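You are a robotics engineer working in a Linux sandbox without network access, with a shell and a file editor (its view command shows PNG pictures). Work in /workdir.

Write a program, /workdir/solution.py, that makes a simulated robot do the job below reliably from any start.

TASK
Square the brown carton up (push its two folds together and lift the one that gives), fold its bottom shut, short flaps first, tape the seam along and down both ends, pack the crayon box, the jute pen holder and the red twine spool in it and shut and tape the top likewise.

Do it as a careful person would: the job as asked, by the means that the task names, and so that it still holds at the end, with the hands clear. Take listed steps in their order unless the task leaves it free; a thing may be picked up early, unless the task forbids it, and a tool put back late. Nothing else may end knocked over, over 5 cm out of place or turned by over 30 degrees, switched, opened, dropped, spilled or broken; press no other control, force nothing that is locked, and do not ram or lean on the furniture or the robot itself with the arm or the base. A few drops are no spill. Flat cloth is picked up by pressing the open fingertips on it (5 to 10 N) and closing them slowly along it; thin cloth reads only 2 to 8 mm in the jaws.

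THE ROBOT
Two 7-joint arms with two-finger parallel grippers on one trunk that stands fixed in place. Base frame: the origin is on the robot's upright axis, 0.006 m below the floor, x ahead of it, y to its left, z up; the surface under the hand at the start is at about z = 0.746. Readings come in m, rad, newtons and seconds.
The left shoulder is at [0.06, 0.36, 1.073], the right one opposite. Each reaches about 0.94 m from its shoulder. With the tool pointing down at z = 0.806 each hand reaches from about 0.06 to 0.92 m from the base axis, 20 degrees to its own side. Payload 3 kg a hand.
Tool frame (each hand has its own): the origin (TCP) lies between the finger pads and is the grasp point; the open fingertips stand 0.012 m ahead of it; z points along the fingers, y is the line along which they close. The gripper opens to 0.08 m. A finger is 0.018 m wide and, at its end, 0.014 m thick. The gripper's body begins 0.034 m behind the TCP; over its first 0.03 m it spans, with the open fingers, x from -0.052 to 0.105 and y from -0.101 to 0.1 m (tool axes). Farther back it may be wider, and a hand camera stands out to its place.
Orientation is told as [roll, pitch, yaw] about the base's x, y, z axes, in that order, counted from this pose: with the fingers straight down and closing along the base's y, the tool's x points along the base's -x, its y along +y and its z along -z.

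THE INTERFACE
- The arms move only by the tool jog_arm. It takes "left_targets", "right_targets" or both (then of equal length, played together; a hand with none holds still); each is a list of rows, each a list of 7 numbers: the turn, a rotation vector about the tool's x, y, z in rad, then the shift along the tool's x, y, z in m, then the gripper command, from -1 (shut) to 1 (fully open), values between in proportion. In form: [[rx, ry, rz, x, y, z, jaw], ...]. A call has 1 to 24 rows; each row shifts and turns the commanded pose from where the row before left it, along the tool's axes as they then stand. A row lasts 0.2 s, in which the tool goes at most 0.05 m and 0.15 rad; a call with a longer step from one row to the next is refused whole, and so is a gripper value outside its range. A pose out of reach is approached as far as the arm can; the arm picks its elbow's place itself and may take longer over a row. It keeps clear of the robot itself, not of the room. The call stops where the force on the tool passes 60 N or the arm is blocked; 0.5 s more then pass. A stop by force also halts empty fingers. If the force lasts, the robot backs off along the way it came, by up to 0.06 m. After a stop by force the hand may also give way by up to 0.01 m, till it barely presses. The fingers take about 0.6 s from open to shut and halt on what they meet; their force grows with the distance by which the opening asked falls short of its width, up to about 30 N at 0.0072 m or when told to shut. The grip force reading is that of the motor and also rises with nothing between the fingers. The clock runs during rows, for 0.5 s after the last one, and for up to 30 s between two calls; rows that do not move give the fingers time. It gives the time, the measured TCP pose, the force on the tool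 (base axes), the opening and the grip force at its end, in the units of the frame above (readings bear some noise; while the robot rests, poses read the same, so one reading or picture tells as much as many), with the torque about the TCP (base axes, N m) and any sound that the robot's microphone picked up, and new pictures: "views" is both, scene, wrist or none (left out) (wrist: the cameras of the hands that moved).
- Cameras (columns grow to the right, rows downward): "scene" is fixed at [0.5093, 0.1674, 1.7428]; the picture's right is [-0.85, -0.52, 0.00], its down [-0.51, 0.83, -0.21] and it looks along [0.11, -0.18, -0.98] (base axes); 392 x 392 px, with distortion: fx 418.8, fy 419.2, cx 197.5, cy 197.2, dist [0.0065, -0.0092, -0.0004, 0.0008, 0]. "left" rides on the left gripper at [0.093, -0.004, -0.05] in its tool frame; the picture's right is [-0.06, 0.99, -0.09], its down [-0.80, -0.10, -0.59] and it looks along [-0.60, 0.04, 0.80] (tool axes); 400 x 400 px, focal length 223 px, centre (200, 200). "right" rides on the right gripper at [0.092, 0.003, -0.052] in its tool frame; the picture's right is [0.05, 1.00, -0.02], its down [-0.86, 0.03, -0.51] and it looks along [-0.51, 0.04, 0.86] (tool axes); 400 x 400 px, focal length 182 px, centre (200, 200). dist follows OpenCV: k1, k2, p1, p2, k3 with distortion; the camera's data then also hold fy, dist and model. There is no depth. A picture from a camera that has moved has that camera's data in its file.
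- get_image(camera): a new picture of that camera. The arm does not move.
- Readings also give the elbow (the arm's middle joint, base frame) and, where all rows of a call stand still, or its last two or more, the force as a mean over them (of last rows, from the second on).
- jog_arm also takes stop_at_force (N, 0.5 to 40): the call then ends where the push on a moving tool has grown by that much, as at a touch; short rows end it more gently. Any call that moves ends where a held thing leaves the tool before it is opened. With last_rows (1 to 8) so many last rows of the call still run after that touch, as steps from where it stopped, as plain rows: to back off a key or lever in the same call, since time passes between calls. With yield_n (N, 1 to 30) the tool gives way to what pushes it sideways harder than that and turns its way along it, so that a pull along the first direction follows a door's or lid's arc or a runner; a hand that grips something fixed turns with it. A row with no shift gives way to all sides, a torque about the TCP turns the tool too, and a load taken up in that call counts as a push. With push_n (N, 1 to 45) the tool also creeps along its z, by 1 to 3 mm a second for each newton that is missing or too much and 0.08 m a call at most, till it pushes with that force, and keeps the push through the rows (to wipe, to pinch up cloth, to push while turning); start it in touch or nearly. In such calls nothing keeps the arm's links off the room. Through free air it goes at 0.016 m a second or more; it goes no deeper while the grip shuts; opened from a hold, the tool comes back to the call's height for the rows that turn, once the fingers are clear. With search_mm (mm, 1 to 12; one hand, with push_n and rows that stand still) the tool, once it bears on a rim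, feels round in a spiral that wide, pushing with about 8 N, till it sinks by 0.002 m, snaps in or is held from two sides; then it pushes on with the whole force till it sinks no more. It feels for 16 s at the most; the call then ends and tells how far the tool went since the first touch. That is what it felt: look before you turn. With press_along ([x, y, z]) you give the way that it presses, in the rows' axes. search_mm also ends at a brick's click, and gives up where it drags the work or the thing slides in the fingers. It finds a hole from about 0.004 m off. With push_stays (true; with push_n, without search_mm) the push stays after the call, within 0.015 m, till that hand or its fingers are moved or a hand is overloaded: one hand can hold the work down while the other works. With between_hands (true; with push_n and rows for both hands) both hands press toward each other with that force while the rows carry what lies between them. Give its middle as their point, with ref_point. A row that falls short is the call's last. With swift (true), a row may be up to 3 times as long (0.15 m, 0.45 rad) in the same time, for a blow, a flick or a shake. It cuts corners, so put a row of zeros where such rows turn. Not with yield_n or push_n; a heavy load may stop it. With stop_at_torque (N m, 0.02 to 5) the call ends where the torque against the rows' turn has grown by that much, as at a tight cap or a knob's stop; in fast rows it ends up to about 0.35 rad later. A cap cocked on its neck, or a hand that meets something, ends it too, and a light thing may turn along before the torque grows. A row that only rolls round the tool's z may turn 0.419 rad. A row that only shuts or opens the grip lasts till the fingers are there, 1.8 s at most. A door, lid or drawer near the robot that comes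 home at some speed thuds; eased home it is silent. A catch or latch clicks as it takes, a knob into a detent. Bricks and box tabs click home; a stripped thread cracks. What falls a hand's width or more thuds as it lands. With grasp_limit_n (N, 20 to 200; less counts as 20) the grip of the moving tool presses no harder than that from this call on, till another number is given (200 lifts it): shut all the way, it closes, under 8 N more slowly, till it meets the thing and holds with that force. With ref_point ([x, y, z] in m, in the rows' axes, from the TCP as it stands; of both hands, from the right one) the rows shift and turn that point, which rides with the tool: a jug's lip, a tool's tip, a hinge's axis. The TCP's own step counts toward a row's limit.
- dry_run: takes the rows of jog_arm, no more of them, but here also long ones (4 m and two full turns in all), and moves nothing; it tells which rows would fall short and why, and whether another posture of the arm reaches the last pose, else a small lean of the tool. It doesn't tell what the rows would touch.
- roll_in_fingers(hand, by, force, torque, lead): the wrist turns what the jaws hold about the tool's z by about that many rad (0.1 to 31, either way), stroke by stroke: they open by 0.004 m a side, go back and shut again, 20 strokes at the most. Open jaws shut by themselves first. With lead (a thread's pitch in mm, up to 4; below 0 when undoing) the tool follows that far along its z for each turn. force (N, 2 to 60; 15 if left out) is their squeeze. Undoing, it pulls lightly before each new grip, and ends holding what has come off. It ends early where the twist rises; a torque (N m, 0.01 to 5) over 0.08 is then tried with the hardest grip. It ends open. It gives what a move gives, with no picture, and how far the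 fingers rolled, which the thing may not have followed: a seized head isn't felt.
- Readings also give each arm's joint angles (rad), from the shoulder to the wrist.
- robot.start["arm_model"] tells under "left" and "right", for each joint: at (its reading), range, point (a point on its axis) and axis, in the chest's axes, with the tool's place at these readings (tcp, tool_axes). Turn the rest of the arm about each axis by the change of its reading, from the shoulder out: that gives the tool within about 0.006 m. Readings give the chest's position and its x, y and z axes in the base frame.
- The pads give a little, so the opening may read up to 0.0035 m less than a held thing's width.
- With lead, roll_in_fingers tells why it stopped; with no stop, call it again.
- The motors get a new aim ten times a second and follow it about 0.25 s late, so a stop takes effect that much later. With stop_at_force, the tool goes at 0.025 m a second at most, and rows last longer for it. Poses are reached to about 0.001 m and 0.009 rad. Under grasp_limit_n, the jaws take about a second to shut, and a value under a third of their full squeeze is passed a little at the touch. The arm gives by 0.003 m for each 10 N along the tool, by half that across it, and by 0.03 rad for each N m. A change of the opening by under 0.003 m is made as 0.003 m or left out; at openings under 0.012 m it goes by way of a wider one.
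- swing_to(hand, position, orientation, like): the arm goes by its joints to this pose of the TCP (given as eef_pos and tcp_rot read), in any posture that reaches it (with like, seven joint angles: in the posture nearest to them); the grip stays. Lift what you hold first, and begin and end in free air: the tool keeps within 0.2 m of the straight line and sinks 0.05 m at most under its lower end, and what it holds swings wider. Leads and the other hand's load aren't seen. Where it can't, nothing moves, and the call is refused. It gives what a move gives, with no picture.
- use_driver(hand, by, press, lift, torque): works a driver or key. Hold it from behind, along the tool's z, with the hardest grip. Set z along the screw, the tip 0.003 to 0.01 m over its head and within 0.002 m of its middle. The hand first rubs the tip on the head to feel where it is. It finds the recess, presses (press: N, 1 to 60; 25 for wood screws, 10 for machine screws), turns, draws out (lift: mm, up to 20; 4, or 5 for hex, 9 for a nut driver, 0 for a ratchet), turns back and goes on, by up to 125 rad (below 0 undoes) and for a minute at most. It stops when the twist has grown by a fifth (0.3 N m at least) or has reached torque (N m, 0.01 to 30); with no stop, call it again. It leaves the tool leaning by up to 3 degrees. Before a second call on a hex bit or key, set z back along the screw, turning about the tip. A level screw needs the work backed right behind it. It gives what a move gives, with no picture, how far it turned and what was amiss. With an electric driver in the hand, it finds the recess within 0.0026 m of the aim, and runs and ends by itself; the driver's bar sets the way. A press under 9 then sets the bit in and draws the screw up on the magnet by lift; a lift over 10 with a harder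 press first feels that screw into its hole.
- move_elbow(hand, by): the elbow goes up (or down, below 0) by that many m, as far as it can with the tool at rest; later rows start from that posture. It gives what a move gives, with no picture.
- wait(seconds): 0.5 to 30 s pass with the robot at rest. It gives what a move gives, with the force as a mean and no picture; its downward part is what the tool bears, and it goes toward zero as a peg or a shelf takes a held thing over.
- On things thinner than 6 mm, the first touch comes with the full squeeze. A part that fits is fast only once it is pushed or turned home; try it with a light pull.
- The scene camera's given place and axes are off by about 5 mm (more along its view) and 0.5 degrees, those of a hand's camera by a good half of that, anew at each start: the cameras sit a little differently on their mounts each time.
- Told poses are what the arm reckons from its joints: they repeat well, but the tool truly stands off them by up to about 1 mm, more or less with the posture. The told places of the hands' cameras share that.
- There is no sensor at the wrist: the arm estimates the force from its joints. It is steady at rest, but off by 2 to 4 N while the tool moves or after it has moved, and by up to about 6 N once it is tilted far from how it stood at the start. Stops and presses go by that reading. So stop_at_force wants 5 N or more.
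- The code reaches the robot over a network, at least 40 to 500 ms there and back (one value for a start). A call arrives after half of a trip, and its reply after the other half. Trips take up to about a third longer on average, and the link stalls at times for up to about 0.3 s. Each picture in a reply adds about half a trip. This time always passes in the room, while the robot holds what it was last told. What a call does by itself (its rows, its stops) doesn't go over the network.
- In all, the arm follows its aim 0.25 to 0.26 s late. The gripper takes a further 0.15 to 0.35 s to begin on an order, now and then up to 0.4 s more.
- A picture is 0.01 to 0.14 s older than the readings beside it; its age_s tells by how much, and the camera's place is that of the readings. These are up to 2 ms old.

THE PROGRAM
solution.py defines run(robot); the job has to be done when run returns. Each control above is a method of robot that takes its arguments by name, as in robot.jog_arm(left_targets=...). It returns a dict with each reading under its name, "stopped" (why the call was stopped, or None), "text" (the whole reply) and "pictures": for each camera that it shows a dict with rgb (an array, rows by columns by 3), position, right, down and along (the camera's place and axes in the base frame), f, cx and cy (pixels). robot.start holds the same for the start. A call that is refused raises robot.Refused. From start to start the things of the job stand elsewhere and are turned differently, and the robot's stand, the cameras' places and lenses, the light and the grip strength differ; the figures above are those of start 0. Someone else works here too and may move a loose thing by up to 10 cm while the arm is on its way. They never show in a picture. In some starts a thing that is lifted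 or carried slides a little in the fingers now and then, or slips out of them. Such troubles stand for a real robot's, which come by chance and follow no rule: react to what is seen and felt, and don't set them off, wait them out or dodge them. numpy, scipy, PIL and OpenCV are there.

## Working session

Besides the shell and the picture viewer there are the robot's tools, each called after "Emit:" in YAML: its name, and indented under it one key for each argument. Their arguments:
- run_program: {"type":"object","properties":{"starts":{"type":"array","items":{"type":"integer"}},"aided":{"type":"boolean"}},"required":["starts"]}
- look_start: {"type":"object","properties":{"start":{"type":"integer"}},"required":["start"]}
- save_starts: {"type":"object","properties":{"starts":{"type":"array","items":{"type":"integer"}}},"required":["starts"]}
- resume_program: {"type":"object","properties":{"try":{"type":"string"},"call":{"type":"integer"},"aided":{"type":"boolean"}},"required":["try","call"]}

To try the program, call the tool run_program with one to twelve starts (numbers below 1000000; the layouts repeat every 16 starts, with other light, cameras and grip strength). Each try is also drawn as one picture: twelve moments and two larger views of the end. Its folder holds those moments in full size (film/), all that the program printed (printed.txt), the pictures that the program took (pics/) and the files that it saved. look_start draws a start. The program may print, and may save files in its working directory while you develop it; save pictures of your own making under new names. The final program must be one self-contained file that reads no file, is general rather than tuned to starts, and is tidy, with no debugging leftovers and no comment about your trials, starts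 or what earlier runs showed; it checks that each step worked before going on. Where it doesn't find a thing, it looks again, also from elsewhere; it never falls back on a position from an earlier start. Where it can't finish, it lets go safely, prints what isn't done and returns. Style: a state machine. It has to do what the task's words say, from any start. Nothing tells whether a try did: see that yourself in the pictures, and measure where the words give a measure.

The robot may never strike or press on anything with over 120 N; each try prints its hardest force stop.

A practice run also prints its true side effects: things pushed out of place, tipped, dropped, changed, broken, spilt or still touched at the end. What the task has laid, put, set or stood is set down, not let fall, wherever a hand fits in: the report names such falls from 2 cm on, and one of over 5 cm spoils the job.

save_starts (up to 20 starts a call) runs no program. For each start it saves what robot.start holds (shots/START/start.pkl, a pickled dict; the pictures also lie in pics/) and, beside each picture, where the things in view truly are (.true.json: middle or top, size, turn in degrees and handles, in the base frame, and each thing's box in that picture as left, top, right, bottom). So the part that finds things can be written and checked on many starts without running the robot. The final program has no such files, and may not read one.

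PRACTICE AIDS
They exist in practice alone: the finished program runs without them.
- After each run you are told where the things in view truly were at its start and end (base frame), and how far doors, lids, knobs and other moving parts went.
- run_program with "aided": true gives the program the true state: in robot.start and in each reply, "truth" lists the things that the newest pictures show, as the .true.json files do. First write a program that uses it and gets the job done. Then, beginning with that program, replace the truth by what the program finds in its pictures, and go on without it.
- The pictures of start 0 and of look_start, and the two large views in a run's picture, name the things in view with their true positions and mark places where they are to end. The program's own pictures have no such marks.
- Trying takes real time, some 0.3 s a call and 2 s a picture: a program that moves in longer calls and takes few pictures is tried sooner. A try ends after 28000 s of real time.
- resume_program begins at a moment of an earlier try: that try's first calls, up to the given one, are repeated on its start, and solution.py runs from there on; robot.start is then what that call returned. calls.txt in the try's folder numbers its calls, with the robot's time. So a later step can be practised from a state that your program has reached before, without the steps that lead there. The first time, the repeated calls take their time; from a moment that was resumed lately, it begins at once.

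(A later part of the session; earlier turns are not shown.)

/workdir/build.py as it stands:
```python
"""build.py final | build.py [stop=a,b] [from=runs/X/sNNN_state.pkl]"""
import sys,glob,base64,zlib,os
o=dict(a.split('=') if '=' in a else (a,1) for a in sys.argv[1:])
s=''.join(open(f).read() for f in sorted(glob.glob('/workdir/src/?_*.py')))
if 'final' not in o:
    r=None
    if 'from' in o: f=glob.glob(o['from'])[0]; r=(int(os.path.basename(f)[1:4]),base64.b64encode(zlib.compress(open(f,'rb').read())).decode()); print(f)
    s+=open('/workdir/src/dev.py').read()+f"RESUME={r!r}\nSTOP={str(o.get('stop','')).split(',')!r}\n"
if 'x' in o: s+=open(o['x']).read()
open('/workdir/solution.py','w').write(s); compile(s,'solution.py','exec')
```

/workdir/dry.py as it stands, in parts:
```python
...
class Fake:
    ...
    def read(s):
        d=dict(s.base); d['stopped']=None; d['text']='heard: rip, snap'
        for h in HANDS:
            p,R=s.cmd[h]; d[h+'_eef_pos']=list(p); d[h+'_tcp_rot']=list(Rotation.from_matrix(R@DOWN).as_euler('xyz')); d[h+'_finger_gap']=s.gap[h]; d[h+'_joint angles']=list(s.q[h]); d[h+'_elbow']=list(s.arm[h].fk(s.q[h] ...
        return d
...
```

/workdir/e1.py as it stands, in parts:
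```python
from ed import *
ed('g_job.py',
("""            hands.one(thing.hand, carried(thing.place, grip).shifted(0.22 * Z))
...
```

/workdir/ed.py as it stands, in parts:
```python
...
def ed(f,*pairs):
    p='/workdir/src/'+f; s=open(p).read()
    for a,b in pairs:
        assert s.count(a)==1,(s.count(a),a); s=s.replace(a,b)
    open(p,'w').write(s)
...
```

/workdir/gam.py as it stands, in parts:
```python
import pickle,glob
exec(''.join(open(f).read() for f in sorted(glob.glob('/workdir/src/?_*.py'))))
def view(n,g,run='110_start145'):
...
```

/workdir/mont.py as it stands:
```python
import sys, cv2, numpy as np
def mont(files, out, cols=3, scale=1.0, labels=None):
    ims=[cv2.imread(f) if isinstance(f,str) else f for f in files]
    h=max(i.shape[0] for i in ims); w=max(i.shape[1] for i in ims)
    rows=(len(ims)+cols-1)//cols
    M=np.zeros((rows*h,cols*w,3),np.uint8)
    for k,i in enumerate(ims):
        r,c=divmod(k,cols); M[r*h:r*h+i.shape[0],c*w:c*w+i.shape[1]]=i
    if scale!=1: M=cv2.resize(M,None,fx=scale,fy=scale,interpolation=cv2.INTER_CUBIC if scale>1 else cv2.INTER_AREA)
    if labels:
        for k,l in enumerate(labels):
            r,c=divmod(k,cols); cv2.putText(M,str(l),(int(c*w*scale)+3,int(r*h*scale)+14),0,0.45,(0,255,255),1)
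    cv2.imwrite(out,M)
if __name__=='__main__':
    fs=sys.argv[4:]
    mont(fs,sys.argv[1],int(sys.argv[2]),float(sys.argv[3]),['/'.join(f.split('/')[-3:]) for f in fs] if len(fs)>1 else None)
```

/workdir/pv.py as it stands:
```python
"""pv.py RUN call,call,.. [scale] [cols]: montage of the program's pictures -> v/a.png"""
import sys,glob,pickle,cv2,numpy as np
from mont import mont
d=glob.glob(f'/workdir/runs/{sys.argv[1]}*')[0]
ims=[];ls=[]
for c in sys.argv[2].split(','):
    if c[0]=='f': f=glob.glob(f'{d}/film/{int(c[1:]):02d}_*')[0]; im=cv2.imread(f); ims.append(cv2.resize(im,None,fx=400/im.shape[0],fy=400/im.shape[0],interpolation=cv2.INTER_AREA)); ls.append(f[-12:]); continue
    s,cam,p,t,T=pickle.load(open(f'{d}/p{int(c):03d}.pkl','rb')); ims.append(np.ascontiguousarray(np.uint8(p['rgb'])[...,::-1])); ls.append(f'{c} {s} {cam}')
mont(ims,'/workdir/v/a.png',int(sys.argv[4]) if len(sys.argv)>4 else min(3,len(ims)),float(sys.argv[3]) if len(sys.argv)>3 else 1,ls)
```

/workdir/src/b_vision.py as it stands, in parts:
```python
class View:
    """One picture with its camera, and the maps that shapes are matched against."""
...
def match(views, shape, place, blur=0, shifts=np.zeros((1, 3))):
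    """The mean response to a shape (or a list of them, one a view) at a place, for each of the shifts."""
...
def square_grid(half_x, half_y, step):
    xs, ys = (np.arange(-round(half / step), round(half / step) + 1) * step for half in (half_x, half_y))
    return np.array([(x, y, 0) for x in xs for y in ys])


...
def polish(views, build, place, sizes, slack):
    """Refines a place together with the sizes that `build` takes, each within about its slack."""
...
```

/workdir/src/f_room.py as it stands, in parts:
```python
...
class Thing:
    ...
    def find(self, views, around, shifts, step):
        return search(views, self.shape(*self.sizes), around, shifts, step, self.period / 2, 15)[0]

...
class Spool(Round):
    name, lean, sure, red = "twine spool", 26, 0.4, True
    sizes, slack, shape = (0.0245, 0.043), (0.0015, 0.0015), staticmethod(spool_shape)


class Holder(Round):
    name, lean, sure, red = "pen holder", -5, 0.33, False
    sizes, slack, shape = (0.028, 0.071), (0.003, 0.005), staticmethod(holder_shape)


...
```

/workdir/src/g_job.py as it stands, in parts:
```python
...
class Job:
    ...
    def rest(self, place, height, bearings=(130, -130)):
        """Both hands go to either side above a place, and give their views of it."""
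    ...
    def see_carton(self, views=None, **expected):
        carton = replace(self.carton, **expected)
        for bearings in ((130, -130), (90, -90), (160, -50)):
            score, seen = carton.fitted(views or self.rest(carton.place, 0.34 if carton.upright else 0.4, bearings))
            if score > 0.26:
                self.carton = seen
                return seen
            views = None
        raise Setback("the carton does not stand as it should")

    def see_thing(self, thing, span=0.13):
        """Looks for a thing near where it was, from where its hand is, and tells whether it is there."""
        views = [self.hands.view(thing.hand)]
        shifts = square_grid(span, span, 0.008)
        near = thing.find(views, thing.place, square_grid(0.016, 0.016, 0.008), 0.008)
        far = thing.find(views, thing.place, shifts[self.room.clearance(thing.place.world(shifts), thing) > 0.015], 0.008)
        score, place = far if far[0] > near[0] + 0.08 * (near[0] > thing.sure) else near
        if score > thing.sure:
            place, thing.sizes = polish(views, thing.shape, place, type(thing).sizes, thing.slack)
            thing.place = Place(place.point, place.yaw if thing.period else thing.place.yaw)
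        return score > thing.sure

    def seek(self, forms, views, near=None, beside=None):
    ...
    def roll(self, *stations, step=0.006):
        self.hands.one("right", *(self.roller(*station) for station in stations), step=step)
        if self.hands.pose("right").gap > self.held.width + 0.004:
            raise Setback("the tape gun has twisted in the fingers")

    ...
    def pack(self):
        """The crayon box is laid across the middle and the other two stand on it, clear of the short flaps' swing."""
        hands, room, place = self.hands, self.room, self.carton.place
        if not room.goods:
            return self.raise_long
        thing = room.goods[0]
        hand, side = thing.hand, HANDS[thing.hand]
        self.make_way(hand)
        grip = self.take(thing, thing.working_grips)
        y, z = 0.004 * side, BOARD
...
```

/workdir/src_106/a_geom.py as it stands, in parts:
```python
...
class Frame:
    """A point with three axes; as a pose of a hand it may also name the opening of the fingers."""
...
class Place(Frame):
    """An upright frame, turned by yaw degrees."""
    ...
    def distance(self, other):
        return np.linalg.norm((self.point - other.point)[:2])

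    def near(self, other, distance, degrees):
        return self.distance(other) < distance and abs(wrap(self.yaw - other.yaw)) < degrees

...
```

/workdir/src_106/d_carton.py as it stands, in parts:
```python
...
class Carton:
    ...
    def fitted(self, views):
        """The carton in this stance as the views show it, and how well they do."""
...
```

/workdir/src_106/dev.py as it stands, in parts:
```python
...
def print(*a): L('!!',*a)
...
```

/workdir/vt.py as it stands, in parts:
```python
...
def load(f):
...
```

```bash
cd /workdir && python3 pv.py 110_start155 384,388,462,463,542,543 0.85 6; grep -h "red_share" -A0 runs/0[89]*/log.txt runs/1*/log.txt | grep red_share | awk '{if(NR%2)a=$4; else printf "%.2f\n",$4/a}' | sort -n | uniq -c | awk '{printf "%s:%s ",$2,$1}'; grep -h " put:.*changed by" runs/09*/log.txt runs/1*/log.txt | grep "| r.*g=2[0-9] " | grep -o "e=[-0-9,]*" | awk -F, '{print $3}' | sort -n | uniq -c | awk '{printf "%s:%s ",$2,$1}'
```

```text
0.26:2 0.32:1 0.33:1 0.34:1 0.35:1 0.37:3 0.38:1 0.39:2 0.40:1 0.42:4 0.43:1 0.44:1 0.52:1 0.53:1 0.54:1 0.55:1 0.64:1 0.66:1 0.67:1 0.72:1 0.73:1 0.74:1 0.75:1 0.76:1 0.79:1 0.80:1 0.81:2 0.83:1 0.85:2 0.86:2 0.87:3 0.88:2 0.89:3 0.90:6 0.91:3 0.92:8 0.93:6 0.94:9 0.95:7 0.96:6 0.97:9 0.98:6 0.99:7 1.00:10 1.01:16 1.02:13 1.03:13 1.04:12 1.05:8 1.06:5 1.07:1 1.08:4 1.09:4 1.10:3 1.11:2 1.12:3 1.13:2 1.14:6 1.15:2 1.16:2 1.18:1 1.22:1 1.25:1 1.28:1 1.29:1 1.36:2 1.45:1 1.47:1 1.50:1 1.55:1 1.65:2 1.68:2 2.53:1 2.62:1 2.86:1 2:3 3:83 4:6 5:2 6:3 8:1 14:1 20:3 22:1 23:1 24:1 
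```

View /workdir/v/a.png

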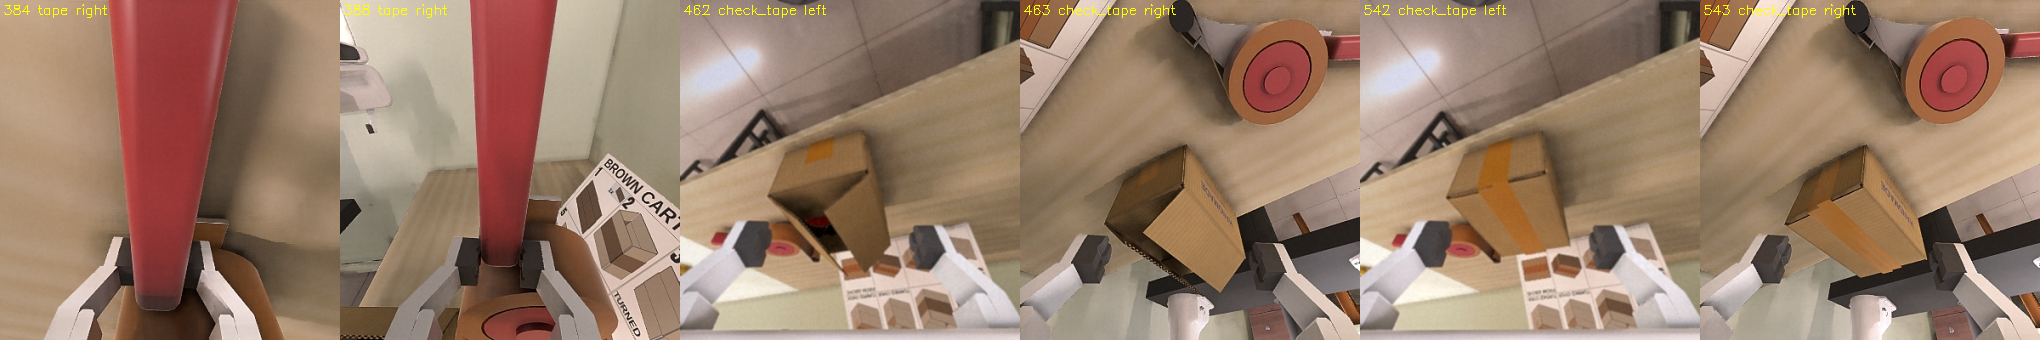

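```bash
cd /workdir && python3 - <<'E'
from ed import *
ed('g_job.py',
('''        carton = replace(self.carton, **expected)
        for bearings in ((130, -130), (90, -90), (160, -50)):
            score, seen = carton.fitted(views or self.rest(carton.place, 0.34 if carton.upright else 0.4, bearings))
            if score > 0.26:
''','''        """Looks at the carton, from other sides too if it shows poorly, and takes the best look."""
        carton, looks = replace(self.carton, **expected), []
        for bearings, sure in (((130, -130), 0.26), ((90, -90), 0.24), ((160, -50), 0.21)):
            looks.append(carton.fitted(views or self.rest(carton.place, 0.34 if carton.upright else 0.4, bearings)))
            score, seen = max(looks, key=lambda look: look[0])
            if score > sure:
'''),
('''        score, place = far if far[0] > near[0] + 0.08 * (near[0] > thing.sure) else near
        if score > thing.sure:
            place, thing.sizes = polish(views, thing.shape, place, type(thing).sizes, thing.slack)
            thing.place = Place(place.point, place.yaw if thing.period else thing.place.yaw)
        return score > thing.sure
''','''        there = near[0] > 0.8 * thing.sure
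        moved = far[0] > max(thing.sure, near[0] + 0.08 * there)
        if there or moved:
            place, thing.sizes = polish(views, thing.shape, (far if moved else near)[1], type(thing).sizes, thing.slack)
            thing.place = Place(place.point, place.yaw if thing.period else thing.place.yaw)
        return there or moved
'''))
E
cat > gain.py <<'E'
import pickle,glob,re,sys
exec(''.join(open(f).read() for f in sorted(glob.glob('/workdir/src/?_*.py'))))
K={'crayon box':CrayonBox,'twine spool':Spool,'pen holder':Holder,'tape gun':Gun}; R={}; N={}
for d in sorted(glob.glob('/workdir/runs/110_*')):
    ls=open(d+'/log.txt').read().splitlines()
    for i,l in enumerate(ls):
        m=re.match(r'\s*> (\d+) polish ([-\d]+),([-\d]+),(\d+)/([-\d.]+)',l)
        if not m or int(m[1])%2: continue
        name=' '.join(ls[i-1].split()[3:5]); pl=Place(np.array([m[2],m[3],m[4]],float)/1000,float(m[5]))
        s,c,p,t,T=pickle.load(open(f'{d}/p{int(m[1]):03d}.pkl','rb'))
        for g in (1,2.1):
            q=dict(p); q['rgb']=np.clip(np.float32(p['rgb'])*g,0,255)
            sc,f=K[name]().find([View(q,Frame(*t[:3]),t[3])],pl,square_grid(.016,.016,.008),.008)
            R.setdefault((name,g),[]).append((sc,f.distance(pl)*1000))
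for k,v in sorted(R.items()): v=np.array(v); print(k,len(v),np.percentile(v[:,0],[0,10,50]).round(2),np.percentile(v[:,1],[50,90,100]).round(1))
for f in glob.glob('/workdir/runs/0[789]*/log.txt')+glob.glob('/workdir/runs/1*/log.txt'):
    ls=open(f).read().splitlines()
    for i,l in enumerate(ls):
        if ' polish ' in l and 'find' in ls[i-2] and 'find' in ls[i-1]:
            a,b=float(ls[i-2].split()[5]),float(ls[i-1].split()[5])
            if b>a+.03: N.setdefault(ls[i-1].split()[4],set()).add((a,b))
for k,v in N.items(): print(k,sorted(v)[::-1][:12])
E
python3 gain.py
```

```text
('crayon box', 1) 28 [0.27 0.29 0.38] [1.1 2.6 4.5]
('crayon box', 2.1) 28 [0.22 0.25 0.36] [1.5 5.7 7.8]
('pen holder', 1) 17 [0.38 0.39 0.42] [2.5 5.2 6.3]
('pen holder', 2.1) 17 [0.38 0.39 0.44] [2.2 5.  6.6]
('tape gun', 1) 38 [0.49 0.59 0.65] [0.5 1.2 3.5]
('tape gun', 2.1) 38 [0.51 0.67 0.73] [0.7 1.3 3.5]
('twine spool', 1) 29 [0.47 0.49 0.55] [0.5 1.5 2.2]
('twine spool', 2.1) 29 [0.47 0.5  0.55] [0.5 1.4 2.2]
holder [(0.43, 0.47), (0.11, 0.56), (0.11, 0.52), (0.1, 0.56), (0.08, 0.52), (0.08, 0.48), (0.04, 0.41), (0.03, 0.47), (0.03, 0.37)]
box [(0.27, 0.4), (0.26, 0.44), (0.22, 0.35), (0.17, 0.37), (0.16, 0.36), (0.13, 0.33), (0.12, 0.33), (0.1, 0.4), (0.07, 0.3)]
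spool [(0.37, 0.56), (0.12, 0.44), (0.1, 0.45), (0.08, 0.53), (0.06, 0.52), (0.06, 0.46), (0.04, 0.53), (0.04, 0.44), (0.03, 0.56), (0.02, 0.5)]
```

```bash
cd /workdir && python3 build.py && rm -rf src_111 && cp -r src src_111
```

```text
(no output)
```

Emit:
run_program:
  starts: [145,121,150,151,156,157,158,159,160,162,163,216]

```text
start 145: the program ran to its end; ended at 936 s after 423 calls; force stops 0; side effects: none; picture: runs/111_start145/film.png
truly, at the start (base frame, m): brown carton middle [0.614, 0.016, 0.749], turned -86.0 degrees; crayon box middle [0.757, 0.284, 0.76], turned -97.0 degrees; brown carton inside top [0.567, 0.013, 0.825], turned -86.0 degrees; jute pen holder middle [0.503, 0.285, 0.783], turned 88.0 degrees; red twine spool middle [0.667, 0.366, 0.768], turned -141.0 degrees; brown carton back wall middle [0.625, -0.133, 0.758], turned to 178.0 degrees (shut 90.0, open 0.0); brown carton back bottom flap middle [0.534, -0.14, 0.758], turned to 0.0 degrees (shut 90.0, open 0.0); brown carton back top flap middle [0.716, -0.127, 0.758], turned to 0.0 degrees (shut 90.0, open 0.0); brown carton left wall middle [0.611, 0.051, 0.755], turned to 2.0 degrees (shut 90.0, open 0.0); brown carton front bottom flap middle [0.523, 0.01, 0.749], turned to 0.0 degrees (shut 90.0, open 0.0); brown carton front top flap middle [0.705, 0.023, 0.749], turned to 0.0 degrees (shut 90.0, open 0.0); brown carton left bottom flap middle [0.524, 0.045, 0.755], turned to 0.0 degrees (shut 90.0, open 0.0); brown carton left top flap middle [0.699, 0.058, 0.755], turned to 0.0 degrees (shut 90.0, open 0.0); red tape gun middle [0.602, -0.341, 0.776], turned -38.0 degrees; carton leaflet middle [0.928, -0.021, 0.88], turned -90.0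 degrees
truly, at the end (base frame, m): brown carton middle [0.548, 0.076, 0.802], turned -4.0 degrees; brown carton left top flap middle [0.473, 0.006, 0.849], turned to 92.6 degrees (shut 90.0, open 0.0); brown carton front top flap middle [0.546, 0.038, 0.855], turned to 90.4 degrees (shut 90.0, open 0.0); brown carton back top flap middle [0.547, -0.039, 0.855], turned to 90.3 degrees (shut 90.0, open 0.0); brown carton left wall middle [0.435, 0.006, 0.802], turned to 87.5 degrees (shut 90.0, open 0.0); brown carton back wall middle [0.544, -0.078, 0.802], turned to 92.5 degrees (shut 90.0, open 0.0); red tape gun middle [0.603, -0.343, 0.776], turned -38.0 degrees
truly, parts that move: brown carton back wall turns from 90 (shut) to 0 (open) degrees: 178 at the start, 87.8 to 178 on the way, 92.5 at the end; brown carton back bottom flap turns from 90 (shut) to 0 (open) degrees: 0 at the start, -0.1 to 90.4 on the way, 90 at the end; brown carton back top flap turns from 90 (shut) to 0 (open) degrees: 0 at the start, -97.3 to 90.4 on the way, 90.3 at the end; brown carton left wall turns from 90 (shut) to 0 (open) degrees: 2 at the start, 2 to 92.2 on the way, 87.5 at the end; brown carton front bottom flap turns from 90 (shut) to 0 (open) degrees: 0 at the start, -0.1 to 90.4 on the way, 90 at the end; brown carton front top flap turns from 90 (shut) to 0 (open) degrees: 0 at the start, -97.1 to 90.4 on the way, 90.4 at the end; brown carton left bottom flap turns from 90 (shut) to 0 (open) degrees: 0 at the start, 0 to 170.3 on the way, 89.7 at the end; brown carton left top flap turns from 90 (shut) to 0 (open) degrees: 0 at the start, 0 to 172 on the way, 92.6 at the end

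start 121: the program ran to its end; ended at 876 s after 458 calls; force stops 0; side effects: none; picture: runs/111_start121/film.png
truly, at the start (base frame, m): crayon box middle [0.675, 0.24, 0.754], turned -153.0 degrees; brown carton inside top [0.447, -0.053, 0.82], turned -87.0 degrees; jute pen holder middle [0.54, 0.223, 0.777], turned 162.0 degrees; red twine spool middle [0.486, 0.124, 0.763], turned -13.0 degrees; brown carton back top flap middle [0.594, -0.195, 0.752], turned to 0.0 degrees (shut 90.0, open 0.0); brown carton back wall middle [0.503, -0.2, 0.752], turned to 178.0 degrees (shut 90.0, open 0.0); brown carton right top flap middle [0.592, -0.23, 0.746], turned to -0.0 degrees (shut 90.0, open 0.0); brown carton right wall middle [0.505, -0.236, 0.746], turned to 2.0 degrees (shut 90.0, open 0.0); brown carton front top flap middle [0.585, -0.045, 0.743], turned to 0.0 degrees (shut 90.0, open 0.0); carton leaflet middle [0.833, -0.125, 0.874], turned -95.0 degrees; brown carton left top flap middle [0.579, -0.01, 0.75], turned to 0.0 degrees (shut 90.0, open 0.0); brown carton back bottom flap middle [0.412, -0.206, 0.752], turned to 0.0 degrees (shut 90.0, open 0.0); brown carton left wall middle [0.492, -0.016, 0.75], turned to 2.0 degrees (shut 90.0, open 0.0); brown carton right bottom flap middle [0.417, -0.24, 0.746], turned to -0.0 degrees (shut 90.0, open 0.0); red tape gun middle [0.536, -0.422, 0.77], turned 64.0 degrees; brown carton front bottom flap middle [0.403, -0.056, 0.743], turned to 0.0 degrees (shut 90.0, open 0.0)
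truly, at the end (base frame, m): brown carton middle [0.459, 0.118, 0.796], turned -4.0 degrees; brown carton left top flap middle [0.384, 0.047, 0.845], turned to 90.5 degrees (shut 90.0, open 0.0); brown carton front top flap middle [0.457, 0.079, 0.849], turned to 90.4 degrees (shut 90.0, open 0.0); brown carton back top flap middle [0.458, 0.002, 0.849], turned to 90.3 degrees (shut 90.0, open 0.0); brown carton left wall middle [0.345, 0.048, 0.796], turned to 87.5 degrees (shut 90.0, open 0.0); brown carton back wall middle [0.455, -0.036, 0.796], turned to 92.5 degrees (shut 90.0, open 0.0); brown carton right top flap middle [0.531, 0.034, 0.844], turned to 92.1 degrees (shut 90.0, open 0.0); brown carton right wall middle [0.569, 0.033, 0.796], turned to 87.5 degrees (shut 90.0, open 0.0)
truly, parts that move: brown carton back top flap turns from 90 (shut) to 0 (open) degrees: 0 at the start, -97.5 to 90.4 on the way, 90.3 at the end; brown carton back wall turns from 90 (shut) to 0 (open) degrees: 178 at the start, 87.4 to 178 on the way, 92.5 at the end; brown carton right top flap turns from 90 (shut) to 0 (open) degrees: -0 at the start, -0 to 172 on the way, 92.1 at the end; brown carton right wall turns from 90 (shut) to 0 (open) degrees: 2 at the start, 2 to 92.6 on the way, 87.5 at the end; brown carton front top flap turns from 90 (shut) to 0 (open) degrees: 0 at the start, -97.6 to 90.4 on the way, 90.4 at the end; brown carton left top flap turns from 90 (shut) to 0 (open) degrees: 0 at the start, 0 to 170.2 on the way, 90.5 at the end; brown carton back bottom flap turns from 90 (shut) to 0 (open) degrees: 0 at the start, -0.1 to 90.3 on the way, 90 at the end; brown carton left wall turns from 90 (shut) to 0 (open) degrees: 2 at the start, 2 to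 92.6 on the way, 87.5 at the end

start 150: the program ran to its end; ended at 795 s after 392 calls; force stops 0; side effects: none; picture: runs/111_start150/film.png
truly, at the start (base frame, m): brown carton middle [0.53, 0.077, 0.734], turned -85.0 degrees; crayon box middle [0.688, 0.298, 0.743], turned 52.0 degrees; brown carton inside top [0.483, 0.073, 0.811], turned -85.0 degrees; jute pen holder middle [0.452, 0.323, 0.766], turned 172.0 degrees; red twine spool middle [0.508, 0.383, 0.753], turned 142.0 degrees; brown carton back wall middle [0.543, -0.073, 0.743], turned to 178.0 degrees (shut 90.0, open 0.0); brown carton back bottom flap middle [0.452, -0.08, 0.743], turned to 0.0 degrees (shut 90.0, open 0.0); brown carton right wall middle [0.546, -0.108, 0.736], turned to 2.0 degrees (shut 90.0, open 0.0); brown carton right bottom flap middle [0.459, -0.115, 0.736], turned to -0.0 degrees (shut 90.0, open 0.0); brown carton back top flap middle [0.634, -0.065, 0.743], turned to 0.0 degrees (shut 90.0, open 0.0); brown carton left bottom flap middle [0.44, 0.104, 0.74], turned to 0.0 degrees (shut 90.0, open 0.0); brown carton front bottom flap middle [0.439, 0.069, 0.734], turned to 0.0 degrees (shut 90.0, open 0.0); brown carton left wall middle [0.527, 0.112, 0.74], turned to 2.0 degrees (shut 90.0, open 0.0); brown carton front top flap middle [0.621, 0.084, 0.734], turned to 0.0 degrees (shut 90.0, open 0.0); brown carton left top flap middle [0.614, 0.119, 0.74], turned to 0.0 degrees (shut 90.0, open 0.0); red tape gun middle [0.531, -0.306, 0.761], turned -36.0 degrees
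truly, at the end (base frame, m): brown carton middle [0.514, 0.082, 0.787], turned -8.0 degrees; brown carton left top flap middle [0.433, 0.017, 0.836], turned to 90.4 degrees (shut 90.0, open 0.0); brown carton front top flap middle [0.508, 0.044, 0.84], turned to 90.4 degrees (shut 90.0, open 0.0); brown carton back top flap middle [0.504, -0.033, 0.84], turned to 90.3 degrees (shut 90.0, open 0.0); brown carton left wall middle [0.395, 0.021, 0.787], turned to 87.5 degrees (shut 90.0, open 0.0); brown carton back wall middle [0.498, -0.071, 0.787], turned to 92.5 degrees (shut 90.0, open 0.0); brown carton right top flap middle [0.579, -0.007, 0.835], turned to 91.8 degrees (shut 90.0, open 0.0); red tape gun middle [0.535, -0.305, 0.761], turned -35.0 degrees
truly, parts that move: brown carton back wall turns from 90 (shut) to 0 (open) degrees: 178 at the start, 85.2 to 178 on the way, 92.5 at the end; brown carton back bottom flap turns from 90 (shut) to 0 (open) degrees: 0 at the start, -0.1 to 90.4 on the way, 90 at the end; brown carton right wall turns from 90 (shut) to 0 (open) degrees: 2 at the start, 2 to 94.8 on the way, 87.5 at the end; brown carton right bottom flap turns from 90 (shut) to 0 (open) degrees: -0 at the start, -0 to 171 on the way, 89.7 at the end; brown carton back top flap turns from 90 (shut) to 0 (open) degrees: 0 at the start, -97.2 to 90.4 on the way, 90.3 at the end; brown carton left bottom flap turns from 90 (shut) to 0 (open) degrees: 0 at the start, 0 to 171.2 on the way, 89.7 at the end; brown carton front bottom flap turns from 90 (shut) to 0 (open) degrees: 0 at the start, 0 to 90.3 on the way, 90 at the end; brown carton left wall turns from 90 (shut) to 0 (open) degrees: 2 at the start, 2 to 94.8 on the way, 87.5 at the end

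start 151: the program ran to its end; ended at 864 s after 443 calls; force stops 0; side effects: none; picture: runs/111_start151/film.png
truly, at the start (base frame, m): brown carton middle [0.478, 0.107, 0.737], turned -104.0 degrees; crayon box middle [0.672, 0.285, 0.748], turned -103.0 degrees; brown carton inside top [0.433, 0.118, 0.814], turned -104.0 degrees; jute pen holder middle [0.483, 0.319, 0.768], turned 31.0 degrees; red twine spool middle [0.534, 0.419, 0.757], turned 8.0 degrees; brown carton back top flap middle [0.532, -0.06, 0.746], turned to 0.0 degrees (shut 90.0, open 0.0); brown carton back wall middle [0.443, -0.039, 0.746], turned to 178.0 degrees (shut 90.0, open 0.0); brown carton front top flap middle [0.567, 0.086, 0.737], turned to 0.0 degrees (shut 90.0, open 0.0); brown carton left top flap middle [0.572, 0.121, 0.744], turned to 0.0 degrees (shut 90.0, open 0.0); brown carton left wall middle [0.487, 0.141, 0.744], turned to 2.0 degrees (shut 90.0, open 0.0); brown carton back bottom flap middle [0.354, -0.017, 0.746], turned to 0.0 degrees (shut 90.0, open 0.0); red tape gun middle [0.508, -0.265, 0.764], turned 20.0 degrees; brown carton front bottom flap middle [0.39, 0.129, 0.737], turned to 0.0 degrees (shut 90.0, open 0.0); brown carton left bottom flap middle [0.402, 0.162, 0.744], turned to 0.0 degrees (shut 90.0, open 0.0); carton leaflet middle [0.89, -0.122, 0.868], turned -77.0 degrees
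truly, at the end (base frame, m): brown carton middle [0.535, 0.056, 0.79], turned -12.0 degrees; brown carton left top flap middle [0.451, -0.003, 0.839], turned to 90.7 degrees (shut 90.0, open 0.0); brown carton front top flap middle [0.528, 0.019, 0.843], turned to 90.4 degrees (shut 90.0, open 0.0); brown carton back top flap middle [0.518, -0.058, 0.843], turned to 90.3 degrees (shut 90.0, open 0.0); brown carton left wall middle [0.413, 0.003, 0.79], turned to 87.5 degrees (shut 90.0, open 0.0); brown carton back wall middle [0.51, -0.096, 0.79], turned to 92.5 degrees (shut 90.0, open 0.0); red tape gun middle [0.508, -0.265, 0.764], turned 19.0 degrees
truly, parts that move: brown carton back top flap turns from 90 (shut) to 0 (open) degrees: 0 at the start, -97.8 to 90.3 on the way, 90.3 at the end; brown carton back wall turns from 90 (shut) to 0 (open) degrees: 178 at the start, 86.4 to 178 on the way, 92.5 at the end; brown carton front top flap turns from 90 (shut) to 0 (open) degrees: 0 at the start, -96.2 to 90.4 on the way, 90.4 at the end; brown carton left top flap turns from 90 (shut) to 0 (open) degrees: 0 at the start, 0 to 171.5 on the way, 90.7 at the end; brown carton left wall turns from 90 (shut) to 0 (open) degrees: 2 at the start, 2 to 93.6 on the way, 87.5 at the end; brown carton back bottom flap turns from 90 (shut) to 0 (open) degrees: 0 at the start, -3.4 to 90.4 on the way, 90 at the end; brown carton front bottom flap turns from 90 (shut) to 0 (open) degrees: 0 at the start, -3 to 90.4 on the way, 90 at the end; brown carton left bottom flap turns from 90 (shut) to 0 (open) degrees: 0 at the start, 0 to 168.9 on the way, 89.7 at the end

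start 156: the program ran to its end; ended at 824 s after 452 calls; force stops 0; side effects: none; picture: runs/111_start156/film.png
truly, at the start (base frame, m): brown carton middle [0.654, 0.095, 0.743], turned -73.0 degrees; crayon box middle [0.799, 0.305, 0.753], turned -97.0 degrees; brown carton inside top [0.609, 0.081, 0.819], turned -73.0 degrees; jute pen holder middle [0.647, 0.431, 0.776], turned 128.0 degrees; red twine spool middle [0.542, 0.292, 0.763], turned 97.0 degrees; brown carton back bottom flap middle [0.611, -0.075, 0.752], turned to 0.0 degrees (shut 90.0, open 0.0); brown carton right bottom flap middle [0.625, -0.108, 0.745], turned to -0.0 degrees (shut 90.0, open 0.0); brown carton front bottom flap middle [0.567, 0.068, 0.743], turned to 0.0 degrees (shut 90.0, open 0.0); brown carton left bottom flap middle [0.56, 0.103, 0.749], turned to 0.0 degrees (shut 90.0, open 0.0); brown carton back wall middle [0.698, -0.049, 0.752], turned to 178.0 degrees (shut 90.0, open 0.0); brown carton right wall middle [0.708, -0.083, 0.745], turned to 2.0 degrees (shut 90.0, open 0.0); brown carton left wall middle [0.644, 0.128, 0.749], turned to 2.0 degrees (shut 90.0, open 0.0); brown carton left top flap middle [0.728, 0.154, 0.749], turned to 0.0 degrees (shut 90.0, open 0.0); brown carton back top flap middle [0.785, -0.022, 0.752], turned to 0.0 degrees (shut 90.0, open 0.0); brown carton right top flap middle [0.792, -0.057, 0.745], turned to -0.0 degrees (shut 90.0, open 0.0); brown carton front top flap middle [0.742, 0.121, 0.743], turned to 0.0 degrees (shut 90.0, open 0.0)
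truly, at the end (base frame, m): brown carton middle [0.654, 0.073, 0.796], turned -19.0 degrees; brown carton left top flap middle [0.562, 0.024, 0.845], turned to 90.1 degrees (shut 90.0, open 0.0); brown carton front top flap middle [0.642, 0.037, 0.849], turned to 90.3 degrees (shut 90.0, open 0.0); brown carton back top flap middle [0.621, -0.038, 0.849], turned to 90.3 degrees (shut 90.0, open 0.0); brown carton back wall middle [0.609, -0.074, 0.796], turned to 91.7 degrees (shut 90.0, open 0.0); brown carton left wall middle [0.525, 0.035, 0.796], turned to 88.3 degrees (shut 90.0, open 0.0); brown carton right top flap middle [0.701, -0.025, 0.845], turned to 90.0 degrees (shut 90.0, open 0.0); brown carton right wall middle [0.737, -0.036, 0.796], turned to 88.3 degrees (shut 90.0, open 0.0)
truly, parts that move: brown carton back bottom flap turns from 90 (shut) to 0 (open) degrees: 0 at the start, -0.9 to 90.3 on the way, 90 at the end; brown carton right bottom flap turns from 90 (shut) to 0 (open) degrees: -0 at the start, -0 to 164.1 on the way, 89.7 at the end; brown carton front bottom flap turns from 90 (shut) to 0 (open) degrees: 0 at the start, -0.6 to 90.3 on the way, 90 at the end; brown carton left bottom flap turns from 90 (shut) to 0 (open) degrees: 0 at the start, 0 to 171.8 on the way, 89.7 at the end; brown carton back wall turns from 90 (shut) to 0 (open) degrees: 178 at the start, 80.7 to 178 on the way, 91.7 at the end; brown carton right wall turns from 90 (shut) to 0 (open) degrees: 2 at the start, 2 to 99.3 on the way, 88.3 at the end; brown carton left wall turns from 90 (shut) to 0 (open) degrees: 2 at the start, 2 to 99.3 on the way, 88.3 at the end; brown carton left top flap turns from 90 (shut) to 0 (open) degrees: 0 at the start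, 0 to 172 on the way, 90.1 at the end

start 157: the program ran to its end; ended at 922 s after 411 calls; force stops 0; side effects: none; picture: runs/111_start157/film.png
truly, at the start (base frame, m): brown carton middle [0.646, -0.039, 0.746], turned -77.0 degrees; crayon box middle [0.804, 0.195, 0.756], turned -46.0 degrees; brown carton inside top [0.6, -0.049, 0.822], turned -77.0 degrees; jute pen holder middle [0.722, 0.262, 0.776], turned 104.0 degrees; red twine spool middle [0.628, 0.211, 0.765], turned 102.0 degrees; brown carton back bottom flap middle [0.59, -0.205, 0.755], turned to 0.0 degrees (shut 90.0, open 0.0); brown carton front bottom flap middle [0.557, -0.059, 0.746], turned to 0.0 degrees (shut 90.0, open 0.0); brown carton right bottom flap middle [0.602, -0.239, 0.748], turned to -0.0 degrees (shut 90.0, open 0.0); brown carton left bottom flap middle [0.553, -0.024, 0.752], turned to 0.0 degrees (shut 90.0, open 0.0); brown carton back wall middle [0.679, -0.185, 0.755], turned to 178.0 degrees (shut 90.0, open 0.0); brown carton right wall middle [0.687, -0.219, 0.748], turned to 2.0 degrees (shut 90.0, open 0.0); brown carton left wall middle [0.638, -0.005, 0.752], turned to 2.0 degrees (shut 90.0, open 0.0); brown carton back top flap middle [0.768, -0.165, 0.755], turned to 0.0 degrees (shut 90.0, open 0.0); brown carton front top flap middle [0.735, -0.019, 0.746], turned to 0.0 degrees (shut 90.0, open 0.0); brown carton left top flap middle [0.724, 0.015, 0.752], turned to 0.0 degrees (shut 90.0, open 0.0); red tape gun middle [0.675, -0.433, 0.773], turned -5.0 degrees
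truly, at the end (base frame, m): brown carton middle [0.621, 0.06, 0.799], turned -13.0 degrees; brown carton left top flap middle [0.536, 0.003, 0.847], turned to 91.3 degrees (shut 90.0, open 0.0); brown carton front top flap middle [0.613, 0.023, 0.852], turned to 90.4 degrees (shut 90.0, open 0.0); brown carton back top flap middle [0.602, -0.054, 0.852], turned to 90.3 degrees (shut 90.0, open 0.0); brown carton back wall middle [0.593, -0.091, 0.799], turned to 92.6 degrees (shut 90.0, open 0.0); brown carton left wall middle [0.498, 0.01, 0.799], turned to 87.4 degrees (shut 90.0, open 0.0); brown carton right top flap middle [0.679, -0.034, 0.846], turned to 92.3 degrees (shut 90.0, open 0.0)
truly, parts that move: brown carton back bottom flap turns from 90 (shut) to 0 (open) degrees: 0 at the start, -0.8 to 90.3 on the way, 90 at the end; brown carton front bottom flap turns from 90 (shut) to 0 (open) degrees: 0 at the start, -1.1 to 90.3 on the way, 90 at the end; brown carton right bottom flap turns from 90 (shut) to 0 (open) degrees: -0 at the start, -0 to 169.7 on the way, 89.7 at the end; brown carton left bottom flap turns from 90 (shut) to 0 (open) degrees: 0 at the start, 0 to 168.2 on the way, 89.7 at the end; brown carton back wall turns from 90 (shut) to 0 (open) degrees: 178 at the start, 80.7 to 178 on the way, 92.6 at the end; brown carton right wall turns from 90 (shut) to 0 (open) degrees: 2 at the start, 2 to 99.3 on the way, 87.4 at the end; brown carton left wall turns from 90 (shut) to 0 (open) degrees: 2 at the start, 2 to 99.3 on the way, 87.4 at the end; brown carton back top flap turns from 90 (shut) to 0 (open) degrees: 0 at the start, -97.4 to 90.4 on the way, 90.3 at the end

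start 158: the program ran to its end; ended at 808 s after 416 calls; force stops 0; side effects: none; picture: runs/111_start158/film.png
truly, at the start (base frame, m): brown carton middle [0.571, 0.155, 0.741], turned -36.0 degrees; crayon box middle [0.637, 0.43, 0.751], turned 94.0 degrees; brown carton inside top [0.543, 0.117, 0.818], turned -36.0 degrees; jute pen holder middle [0.413, 0.312, 0.776], turned -19.0 degrees; red twine spool middle [0.508, 0.423, 0.761], turned -61.0 degrees; brown carton back bottom flap middle [0.638, -0.008, 0.75], turned to 0.0 degrees (shut 90.0, open 0.0); brown carton right bottom flap middle [0.668, -0.025, 0.744], turned to -0.0 degrees (shut 90.0, open 0.0); brown carton back wall middle [0.692, 0.066, 0.75], turned to 178.0 degrees (shut 90.0, open 0.0); carton leaflet middle [0.926, -0.028, 0.872], turned -106.0 degrees; brown carton back top flap middle [0.746, 0.14, 0.75], turned to 0.0 degrees (shut 90.0, open 0.0); brown carton left top flap middle [0.594, 0.246, 0.747], turned to 0.0 degrees (shut 90.0, open 0.0); brown carton front bottom flap middle [0.517, 0.081, 0.741], turned to 0.0 degrees (shut 90.0, open 0.0); brown carton left wall middle [0.542, 0.175, 0.747], turned to 2.0 degrees (shut 90.0, open 0.0); red tape gun middle [0.578, -0.313, 0.768], turned 56.0 degrees; brown carton left bottom flap middle [0.491, 0.105, 0.747], turned to 0.0 degrees (shut 90.0, open 0.0); brown carton front top flap middle [0.625, 0.228, 0.741], turned to 0.0 degrees (shut 90.0, open 0.0)
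truly, at the end (base frame, m): brown carton middle [0.524, 0.097, 0.794], turned -2.0 degrees; brown carton left top flap middle [0.451, 0.024, 0.843], turned to 90.3 degrees (shut 90.0, open 0.0); brown carton front top flap middle [0.522, 0.059, 0.847], turned to 90.4 degrees (shut 90.0, open 0.0); brown carton back top flap middle [0.526, -0.018, 0.847], turned to 90.3 degrees (shut 90.0, open 0.0); brown carton left wall middle [0.413, 0.024, 0.794], turned to 87.5 degrees (shut 90.0, open 0.0); brown carton back wall middle [0.525, -0.057, 0.794], turned to 92.5 degrees (shut 90.0, open 0.0); red tape gun middle [0.578, -0.314, 0.768], turned 58.0 degrees
truly, parts that move: brown carton back bottom flap turns from 90 (shut) to 0 (open) degrees: 0 at the start, -0.2 to 90.3 on the way, 90 at the end; brown carton right bottom flap turns from 90 (shut) to 0 (open) degrees: -0 at the start, -0 to 171.3 on the way, 89.7 at the end; brown carton back wall turns from 90 (shut) to 0 (open) degrees: 178 at the start, 87.5 to 178 on the way, 92.5 at the end; brown carton back top flap turns from 90 (shut) to 0 (open) degrees: 0 at the start, -97.6 to 90.3 on the way, 90.3 at the end; brown carton left top flap turns from 90 (shut) to 0 (open) degrees: 0 at the start, 0 to 169.4 on the way, 90.3 at the end; brown carton front bottom flap turns from 90 (shut) to 0 (open) degrees: 0 at the start, -0.3 to 90.3 on the way, 90 at the end; brown carton left wall turns from 90 (shut) to 0 (open) degrees: 2 at the start, 2 to 92.5 on the way, 87.5 at the end; brown carton left bottom flap turns from 90 (shut) to 0 (open) degrees: 0 at the start, 0 to 171.2 on the way, 89.7 at the end

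start 159: the program ran to its end; ended at 765 s after 403 calls; force stops 0; side effects: none; picture: runs/111_start159/film.png
truly, at the start (base frame, m): brown carton middle [0.633, 0.046, 0.734], turned -106.0 degrees; crayon box middle [0.828, 0.285, 0.743], turned 17.0 degrees; brown carton inside top [0.588, 0.059, 0.811], turned -106.0 degrees; jute pen holder middle [0.645, 0.431, 0.768], turned -83.0 degrees; red twine spool middle [0.587, 0.244, 0.754], turned 166.0 degrees; brown carton back wall middle [0.593, -0.098, 0.743], turned to 178.0 degrees (shut 90.0, open 0.0); brown carton back top flap middle [0.681, -0.123, 0.743], turned to 0.0 degrees (shut 90.0, open 0.0); brown carton back bottom flap middle [0.505, -0.074, 0.743], turned to 0.0 degrees (shut 90.0, open 0.0); red tape gun middle [0.704, -0.287, 0.761], turned 13.0 degrees; brown carton front top flap middle [0.721, 0.021, 0.734], turned to 0.0 degrees (shut 90.0, open 0.0); brown carton front bottom flap middle [0.545, 0.071, 0.734], turned to 0.0 degrees (shut 90.0, open 0.0); brown carton left wall middle [0.643, 0.08, 0.741], turned to 2.0 degrees (shut 90.0, open 0.0); brown carton left top flap middle [0.727, 0.056, 0.741], turned to 0.0 degrees (shut 90.0, open 0.0); brown carton left bottom flap middle [0.559, 0.103, 0.741], turned to 0.0 degrees (shut 90.0, open 0.0)
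truly, at the end (base frame, m): brown carton middle [0.604, 0.076, 0.787], turned -11.0 degrees; brown carton left top flap middle [0.521, 0.015, 0.836], turned to 90.3 degrees (shut 90.0, open 0.0); brown carton front top flap middle [0.597, 0.038, 0.84], turned to 90.4 degrees (shut 90.0, open 0.0); brown carton back top flap middle [0.589, -0.039, 0.84], turned to 90.3 degrees (shut 90.0, open 0.0); brown carton left wall middle [0.483, 0.02, 0.787], turned to 87.4 degrees (shut 90.0, open 0.0); brown carton back wall middle [0.582, -0.076, 0.787], turned to 92.6 degrees (shut 90.0, open 0.0); brown carton right top flap middle [0.665, -0.015, 0.836], turned to 90.9 degrees (shut 90.0, open 0.0); brown carton right wall middle [0.703, -0.021, 0.787], turned to 87.4 degrees (shut 90.0, open 0.0); red tape gun middle [0.704, -0.289, 0.761], turned 13.0 degrees
truly, parts that move: brown carton back wall turns from 90 (shut) to 0 (open) degrees: 178 at the start, 82.8 to 178 on the way, 92.6 at the end; brown carton back top flap turns from 90 (shut) to 0 (open) degrees: 0 at the start, -97.3 to 90.4 on the way, 90.3 at the end; brown carton back bottom flap turns from 90 (shut) to 0 (open) degrees: 0 at the start, -0.1 to 90.3 on the way, 90 at the end; brown carton front top flap turns from 90 (shut) to 0 (open) degrees: 0 at the start, -97 to 90.4 on the way, 90.4 at the end; brown carton front bottom flap turns from 90 (shut) to 0 (open) degrees: 0 at the start, 0 to 90.3 on the way, 90 at the end; brown carton left wall turns from 90 (shut) to 0 (open) degrees: 2 at the start, 2 to 97.2 on the way, 87.4 at the end; brown carton left top flap turns from 90 (shut) to 0 (open) degrees: 0 at the start, 0 to 170.1 on the way, 90.3 at the end; brown carton left bottom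 flap turns from 90 (shut) to 0 (open) degrees: 0 at the start, 0 to 169 on the way, 89.7 at the end

start 160: the program ran to its end; ended at 871 s after 471 calls; force stops 0; side effects: none; picture: runs/111_start160/film.png
truly, at the start (base frame, m): brown carton middle [0.586, -0.062, 0.749], turned -90.0 degrees; crayon box middle [0.729, 0.243, 0.759], turned 90.0 degrees; brown carton inside top [0.539, -0.062, 0.825], turned -90.0 degrees; jute pen holder middle [0.517, 0.196, 0.781], turned 66.0 degrees; red twine spool middle [0.627, 0.295, 0.768], turned -64.0 degrees; brown carton back bottom flap middle [0.496, -0.212, 0.757], turned to 0.2 degrees (shut 90.0, open 0.0); brown carton back wall middle [0.587, -0.212, 0.757], turned to 178.0 degrees (shut 90.0, open 0.0); brown carton front bottom flap middle [0.495, -0.062, 0.749], turned to 0.0 degrees (shut 90.0, open 0.0); brown carton left bottom flap middle [0.499, -0.027, 0.755], turned to 0.0 degrees (shut 90.0, open 0.0); brown carton right bottom flap middle [0.5, -0.247, 0.751], turned to -0.0 degrees (shut 90.0, open 0.0); brown carton left wall middle [0.586, -0.027, 0.755], turned to 2.0 degrees (shut 90.0, open 0.0); brown carton right wall middle [0.587, -0.247, 0.751], turned to 2.0 degrees (shut 90.0, open 0.0); brown carton back top flap middle [0.679, -0.211, 0.757], turned to 0.0 degrees (shut 90.0, open 0.0); brown carton front top flap middle [0.678, -0.061, 0.749], turned to 0.0 degrees (shut 90.0, open 0.0); brown carton left top flap middle [0.673, -0.026, 0.755], turned to 0.0 degrees (shut 90.0, open 0.0); brown carton right top flap middle [0.675, -0.246, 0.751], turned to -0.0 degrees (shut 90.0, open 0.0)
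truly, at the end (base frame, m): brown carton middle [0.557, 0.088, 0.801], turned -4.0 degrees; brown carton left top flap middle [0.481, 0.018, 0.851], turned to 90.1 degrees (shut 90.0, open 0.0); brown carton front top flap middle [0.554, 0.05, 0.854], turned to 90.3 degrees (shut 90.0, open 0.0); brown carton back top flap middle [0.555, -0.028, 0.854], turned to 90.3 degrees (shut 90.0, open 0.0); brown carton back wall middle [0.552, -0.066, 0.801], turned to 92.6 degrees (shut 90.0, open 0.0); brown carton left wall middle [0.443, 0.019, 0.801], turned to 87.4 degrees (shut 90.0, open 0.0); red tape gun middle [0.584, -0.391, 0.775], turned -57.0 degrees
truly, parts that move: brown carton back bottom flap turns from 90 (shut) to 0 (open) degrees: 0.2 at the start, -0.2 to 90.4 on the way, 90 at the end; brown carton back wall turns from 90 (shut) to 0 (open) degrees: 178 at the start, 81.3 to 178 on the way, 92.6 at the end; brown carton front bottom flap turns from 90 (shut) to 0 (open) degrees: 0 at the start, 0 to 90.3 on the way, 90 at the end; brown carton left bottom flap turns from 90 (shut) to 0 (open) degrees: 0 at the start, 0 to 166.2 on the way, 89.7 at the end; brown carton right bottom flap turns from 90 (shut) to 0 (open) degrees: -0 at the start, -0 to 172 on the way, 89.7 at the end; brown carton left wall turns from 90 (shut) to 0 (open) degrees: 2 at the start, 2 to 98.7 on the way, 87.4 at the end; brown carton right wall turns from 90 (shut) to 0 (open) degrees: 2 at the start, 2 to 98.7 on the way, 87.4 at the end; brown carton back top flap turns from 90 (shut) to 0 (open) degrees: 0 at the start, -97.4 to 90.3 on the way, 90.3 at the end

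start 162: the program ran to its end; ended at 812 s after 419 calls; force stops 0; side effects: none; picture: runs/111_start162/film.png
truly, at the start (base frame, m): brown carton middle [0.585, -0.027, 0.739], turned -109.0 degrees; crayon box middle [0.727, 0.205, 0.749], turned -14.0 degrees; brown carton inside top [0.54, -0.012, 0.815], turned -109.0 degrees; jute pen holder middle [0.5, 0.183, 0.771], turned -106.0 degrees; red twine spool middle [0.597, 0.23, 0.759], turned -38.0 degrees; brown carton back wall middle [0.536, -0.169, 0.748], turned to 178.0 degrees (shut 90.0, open 0.0); brown carton back top flap middle [0.623, -0.199, 0.748], turned to 0.0 degrees (shut 90.0, open 0.0); brown carton right wall middle [0.525, -0.203, 0.741], turned to 2.0 degrees (shut 90.0, open 0.0); brown carton back bottom flap middle [0.45, -0.14, 0.748], turned to 0.0 degrees (shut 90.0, open 0.0); brown carton left wall middle [0.596, 0.006, 0.745], turned to 2.0 degrees (shut 90.0, open 0.0); brown carton right top flap middle [0.608, -0.231, 0.741], turned to -0.0 degrees (shut 90.0, open 0.0); brown carton right bottom flap middle [0.442, -0.174, 0.741], turned to -0.0 degrees (shut 90.0, open 0.0); brown carton front top flap middle [0.671, -0.057, 0.739], turned to 0.0 degrees (shut 90.0, open 0.0); brown carton front bottom flap middle [0.498, 0.002, 0.739], turned to 0.0 degrees (shut 90.0, open 0.0); brown carton left top flap middle [0.679, -0.022, 0.745], turned to 0.0 degrees (shut 90.0, open 0.0); brown carton left bottom flap middle [0.513, 0.034, 0.745], turned to 0.0 degrees (shut 90.0, open 0.0)
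truly, at the end (base frame, m): brown carton middle [0.557, 0.084, 0.792], turned -4.0 degrees; brown carton left top flap middle [0.481, 0.014, 0.841], turned to 90.6 degrees (shut 90.0, open 0.0); brown carton front top flap middle [0.555, 0.046, 0.845], turned to 90.4 degrees (shut 90.0, open 0.0); brown carton back top flap middle [0.555, -0.032, 0.845], turned to 90.3 degrees (shut 90.0, open 0.0); brown carton left wall middle [0.443, 0.015, 0.792], turned to 87.4 degrees (shut 90.0, open 0.0); brown carton back wall middle [0.552, -0.07, 0.792], turned to 92.6 degrees (shut 90.0, open 0.0); red tape gun middle [0.56, -0.421, 0.766], turned -11.0 degrees
truly, parts that move: brown carton back wall turns from 90 (shut) to 0 (open) degrees: 178 at the start, 85 to 178 on the way, 92.6 at the end; brown carton back top flap turns from 90 (shut) to 0 (open) degrees: 0 at the start, -96.6 to 90.4 on the way, 90.3 at the end; brown carton right wall turns from 90 (shut) to 0 (open) degrees: 2 at the start, 2 to 95 on the way, 87.4 at the end; brown carton back bottom flap turns from 90 (shut) to 0 (open) degrees: 0 at the start, -1.3 to 90.3 on the way, 90 at the end; brown carton left wall turns from 90 (shut) to 0 (open) degrees: 2 at the start, 2 to 95 on the way, 87.4 at the end; brown carton right top flap turns from 90 (shut) to 0 (open) degrees: -0 at the start, -0 to 172 on the way, 92.3 at the end; brown carton right bottom flap turns from 90 (shut) to 0 (open) degrees: -0 at the start, -0 to 166.2 on the way, 89.7 at the end; brown carton front top flap turns from 90 (shut) to 0 (open) degrees: 0 at the start, -97 to 90.4 on the way, 90.4 at the end

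start 163: the program ran to its end; ended at 770 s after 420 calls; force stops 0; side effects: none; picture: runs/111_start163/film.png
truly, at the start (base frame, m): brown carton middle [0.631, 0.188, 0.739], turned -56.0 degrees; crayon box middle [0.754, 0.366, 0.748], turned -105.0 degrees; brown carton inside top [0.592, 0.161, 0.815], turned -56.0 degrees; jute pen holder middle [0.522, 0.391, 0.77], turned -63.0 degrees; red twine spool middle [0.594, 0.473, 0.758], turned 173.0 degrees; brown carton front bottom flap middle [0.555, 0.136, 0.739], turned to 0.0 degrees (shut 90.0, open 0.0); brown carton left bottom flap middle [0.539, 0.167, 0.745], turned to 0.0 degrees (shut 90.0, open 0.0); brown carton back bottom flap middle [0.64, 0.012, 0.748], turned to 0.0 degrees (shut 90.0, open 0.0); brown carton right bottom flap middle [0.663, -0.014, 0.741], turned to -0.0 degrees (shut 90.0, open 0.0); brown carton left wall middle [0.611, 0.217, 0.745], turned to 2.0 degrees (shut 90.0, open 0.0); brown carton back wall middle [0.715, 0.064, 0.748], turned to 178.0 degrees (shut 90.0, open 0.0); brown carton left top flap middle [0.683, 0.266, 0.745], turned to 0.0 degrees (shut 90.0, open 0.0); brown carton front top flap middle [0.706, 0.239, 0.739], turned to 0.0 degrees (shut 90.0, open 0.0); brown carton back top flap middle [0.791, 0.116, 0.748], turned to 0.0 degrees (shut 90.0, open 0.0)
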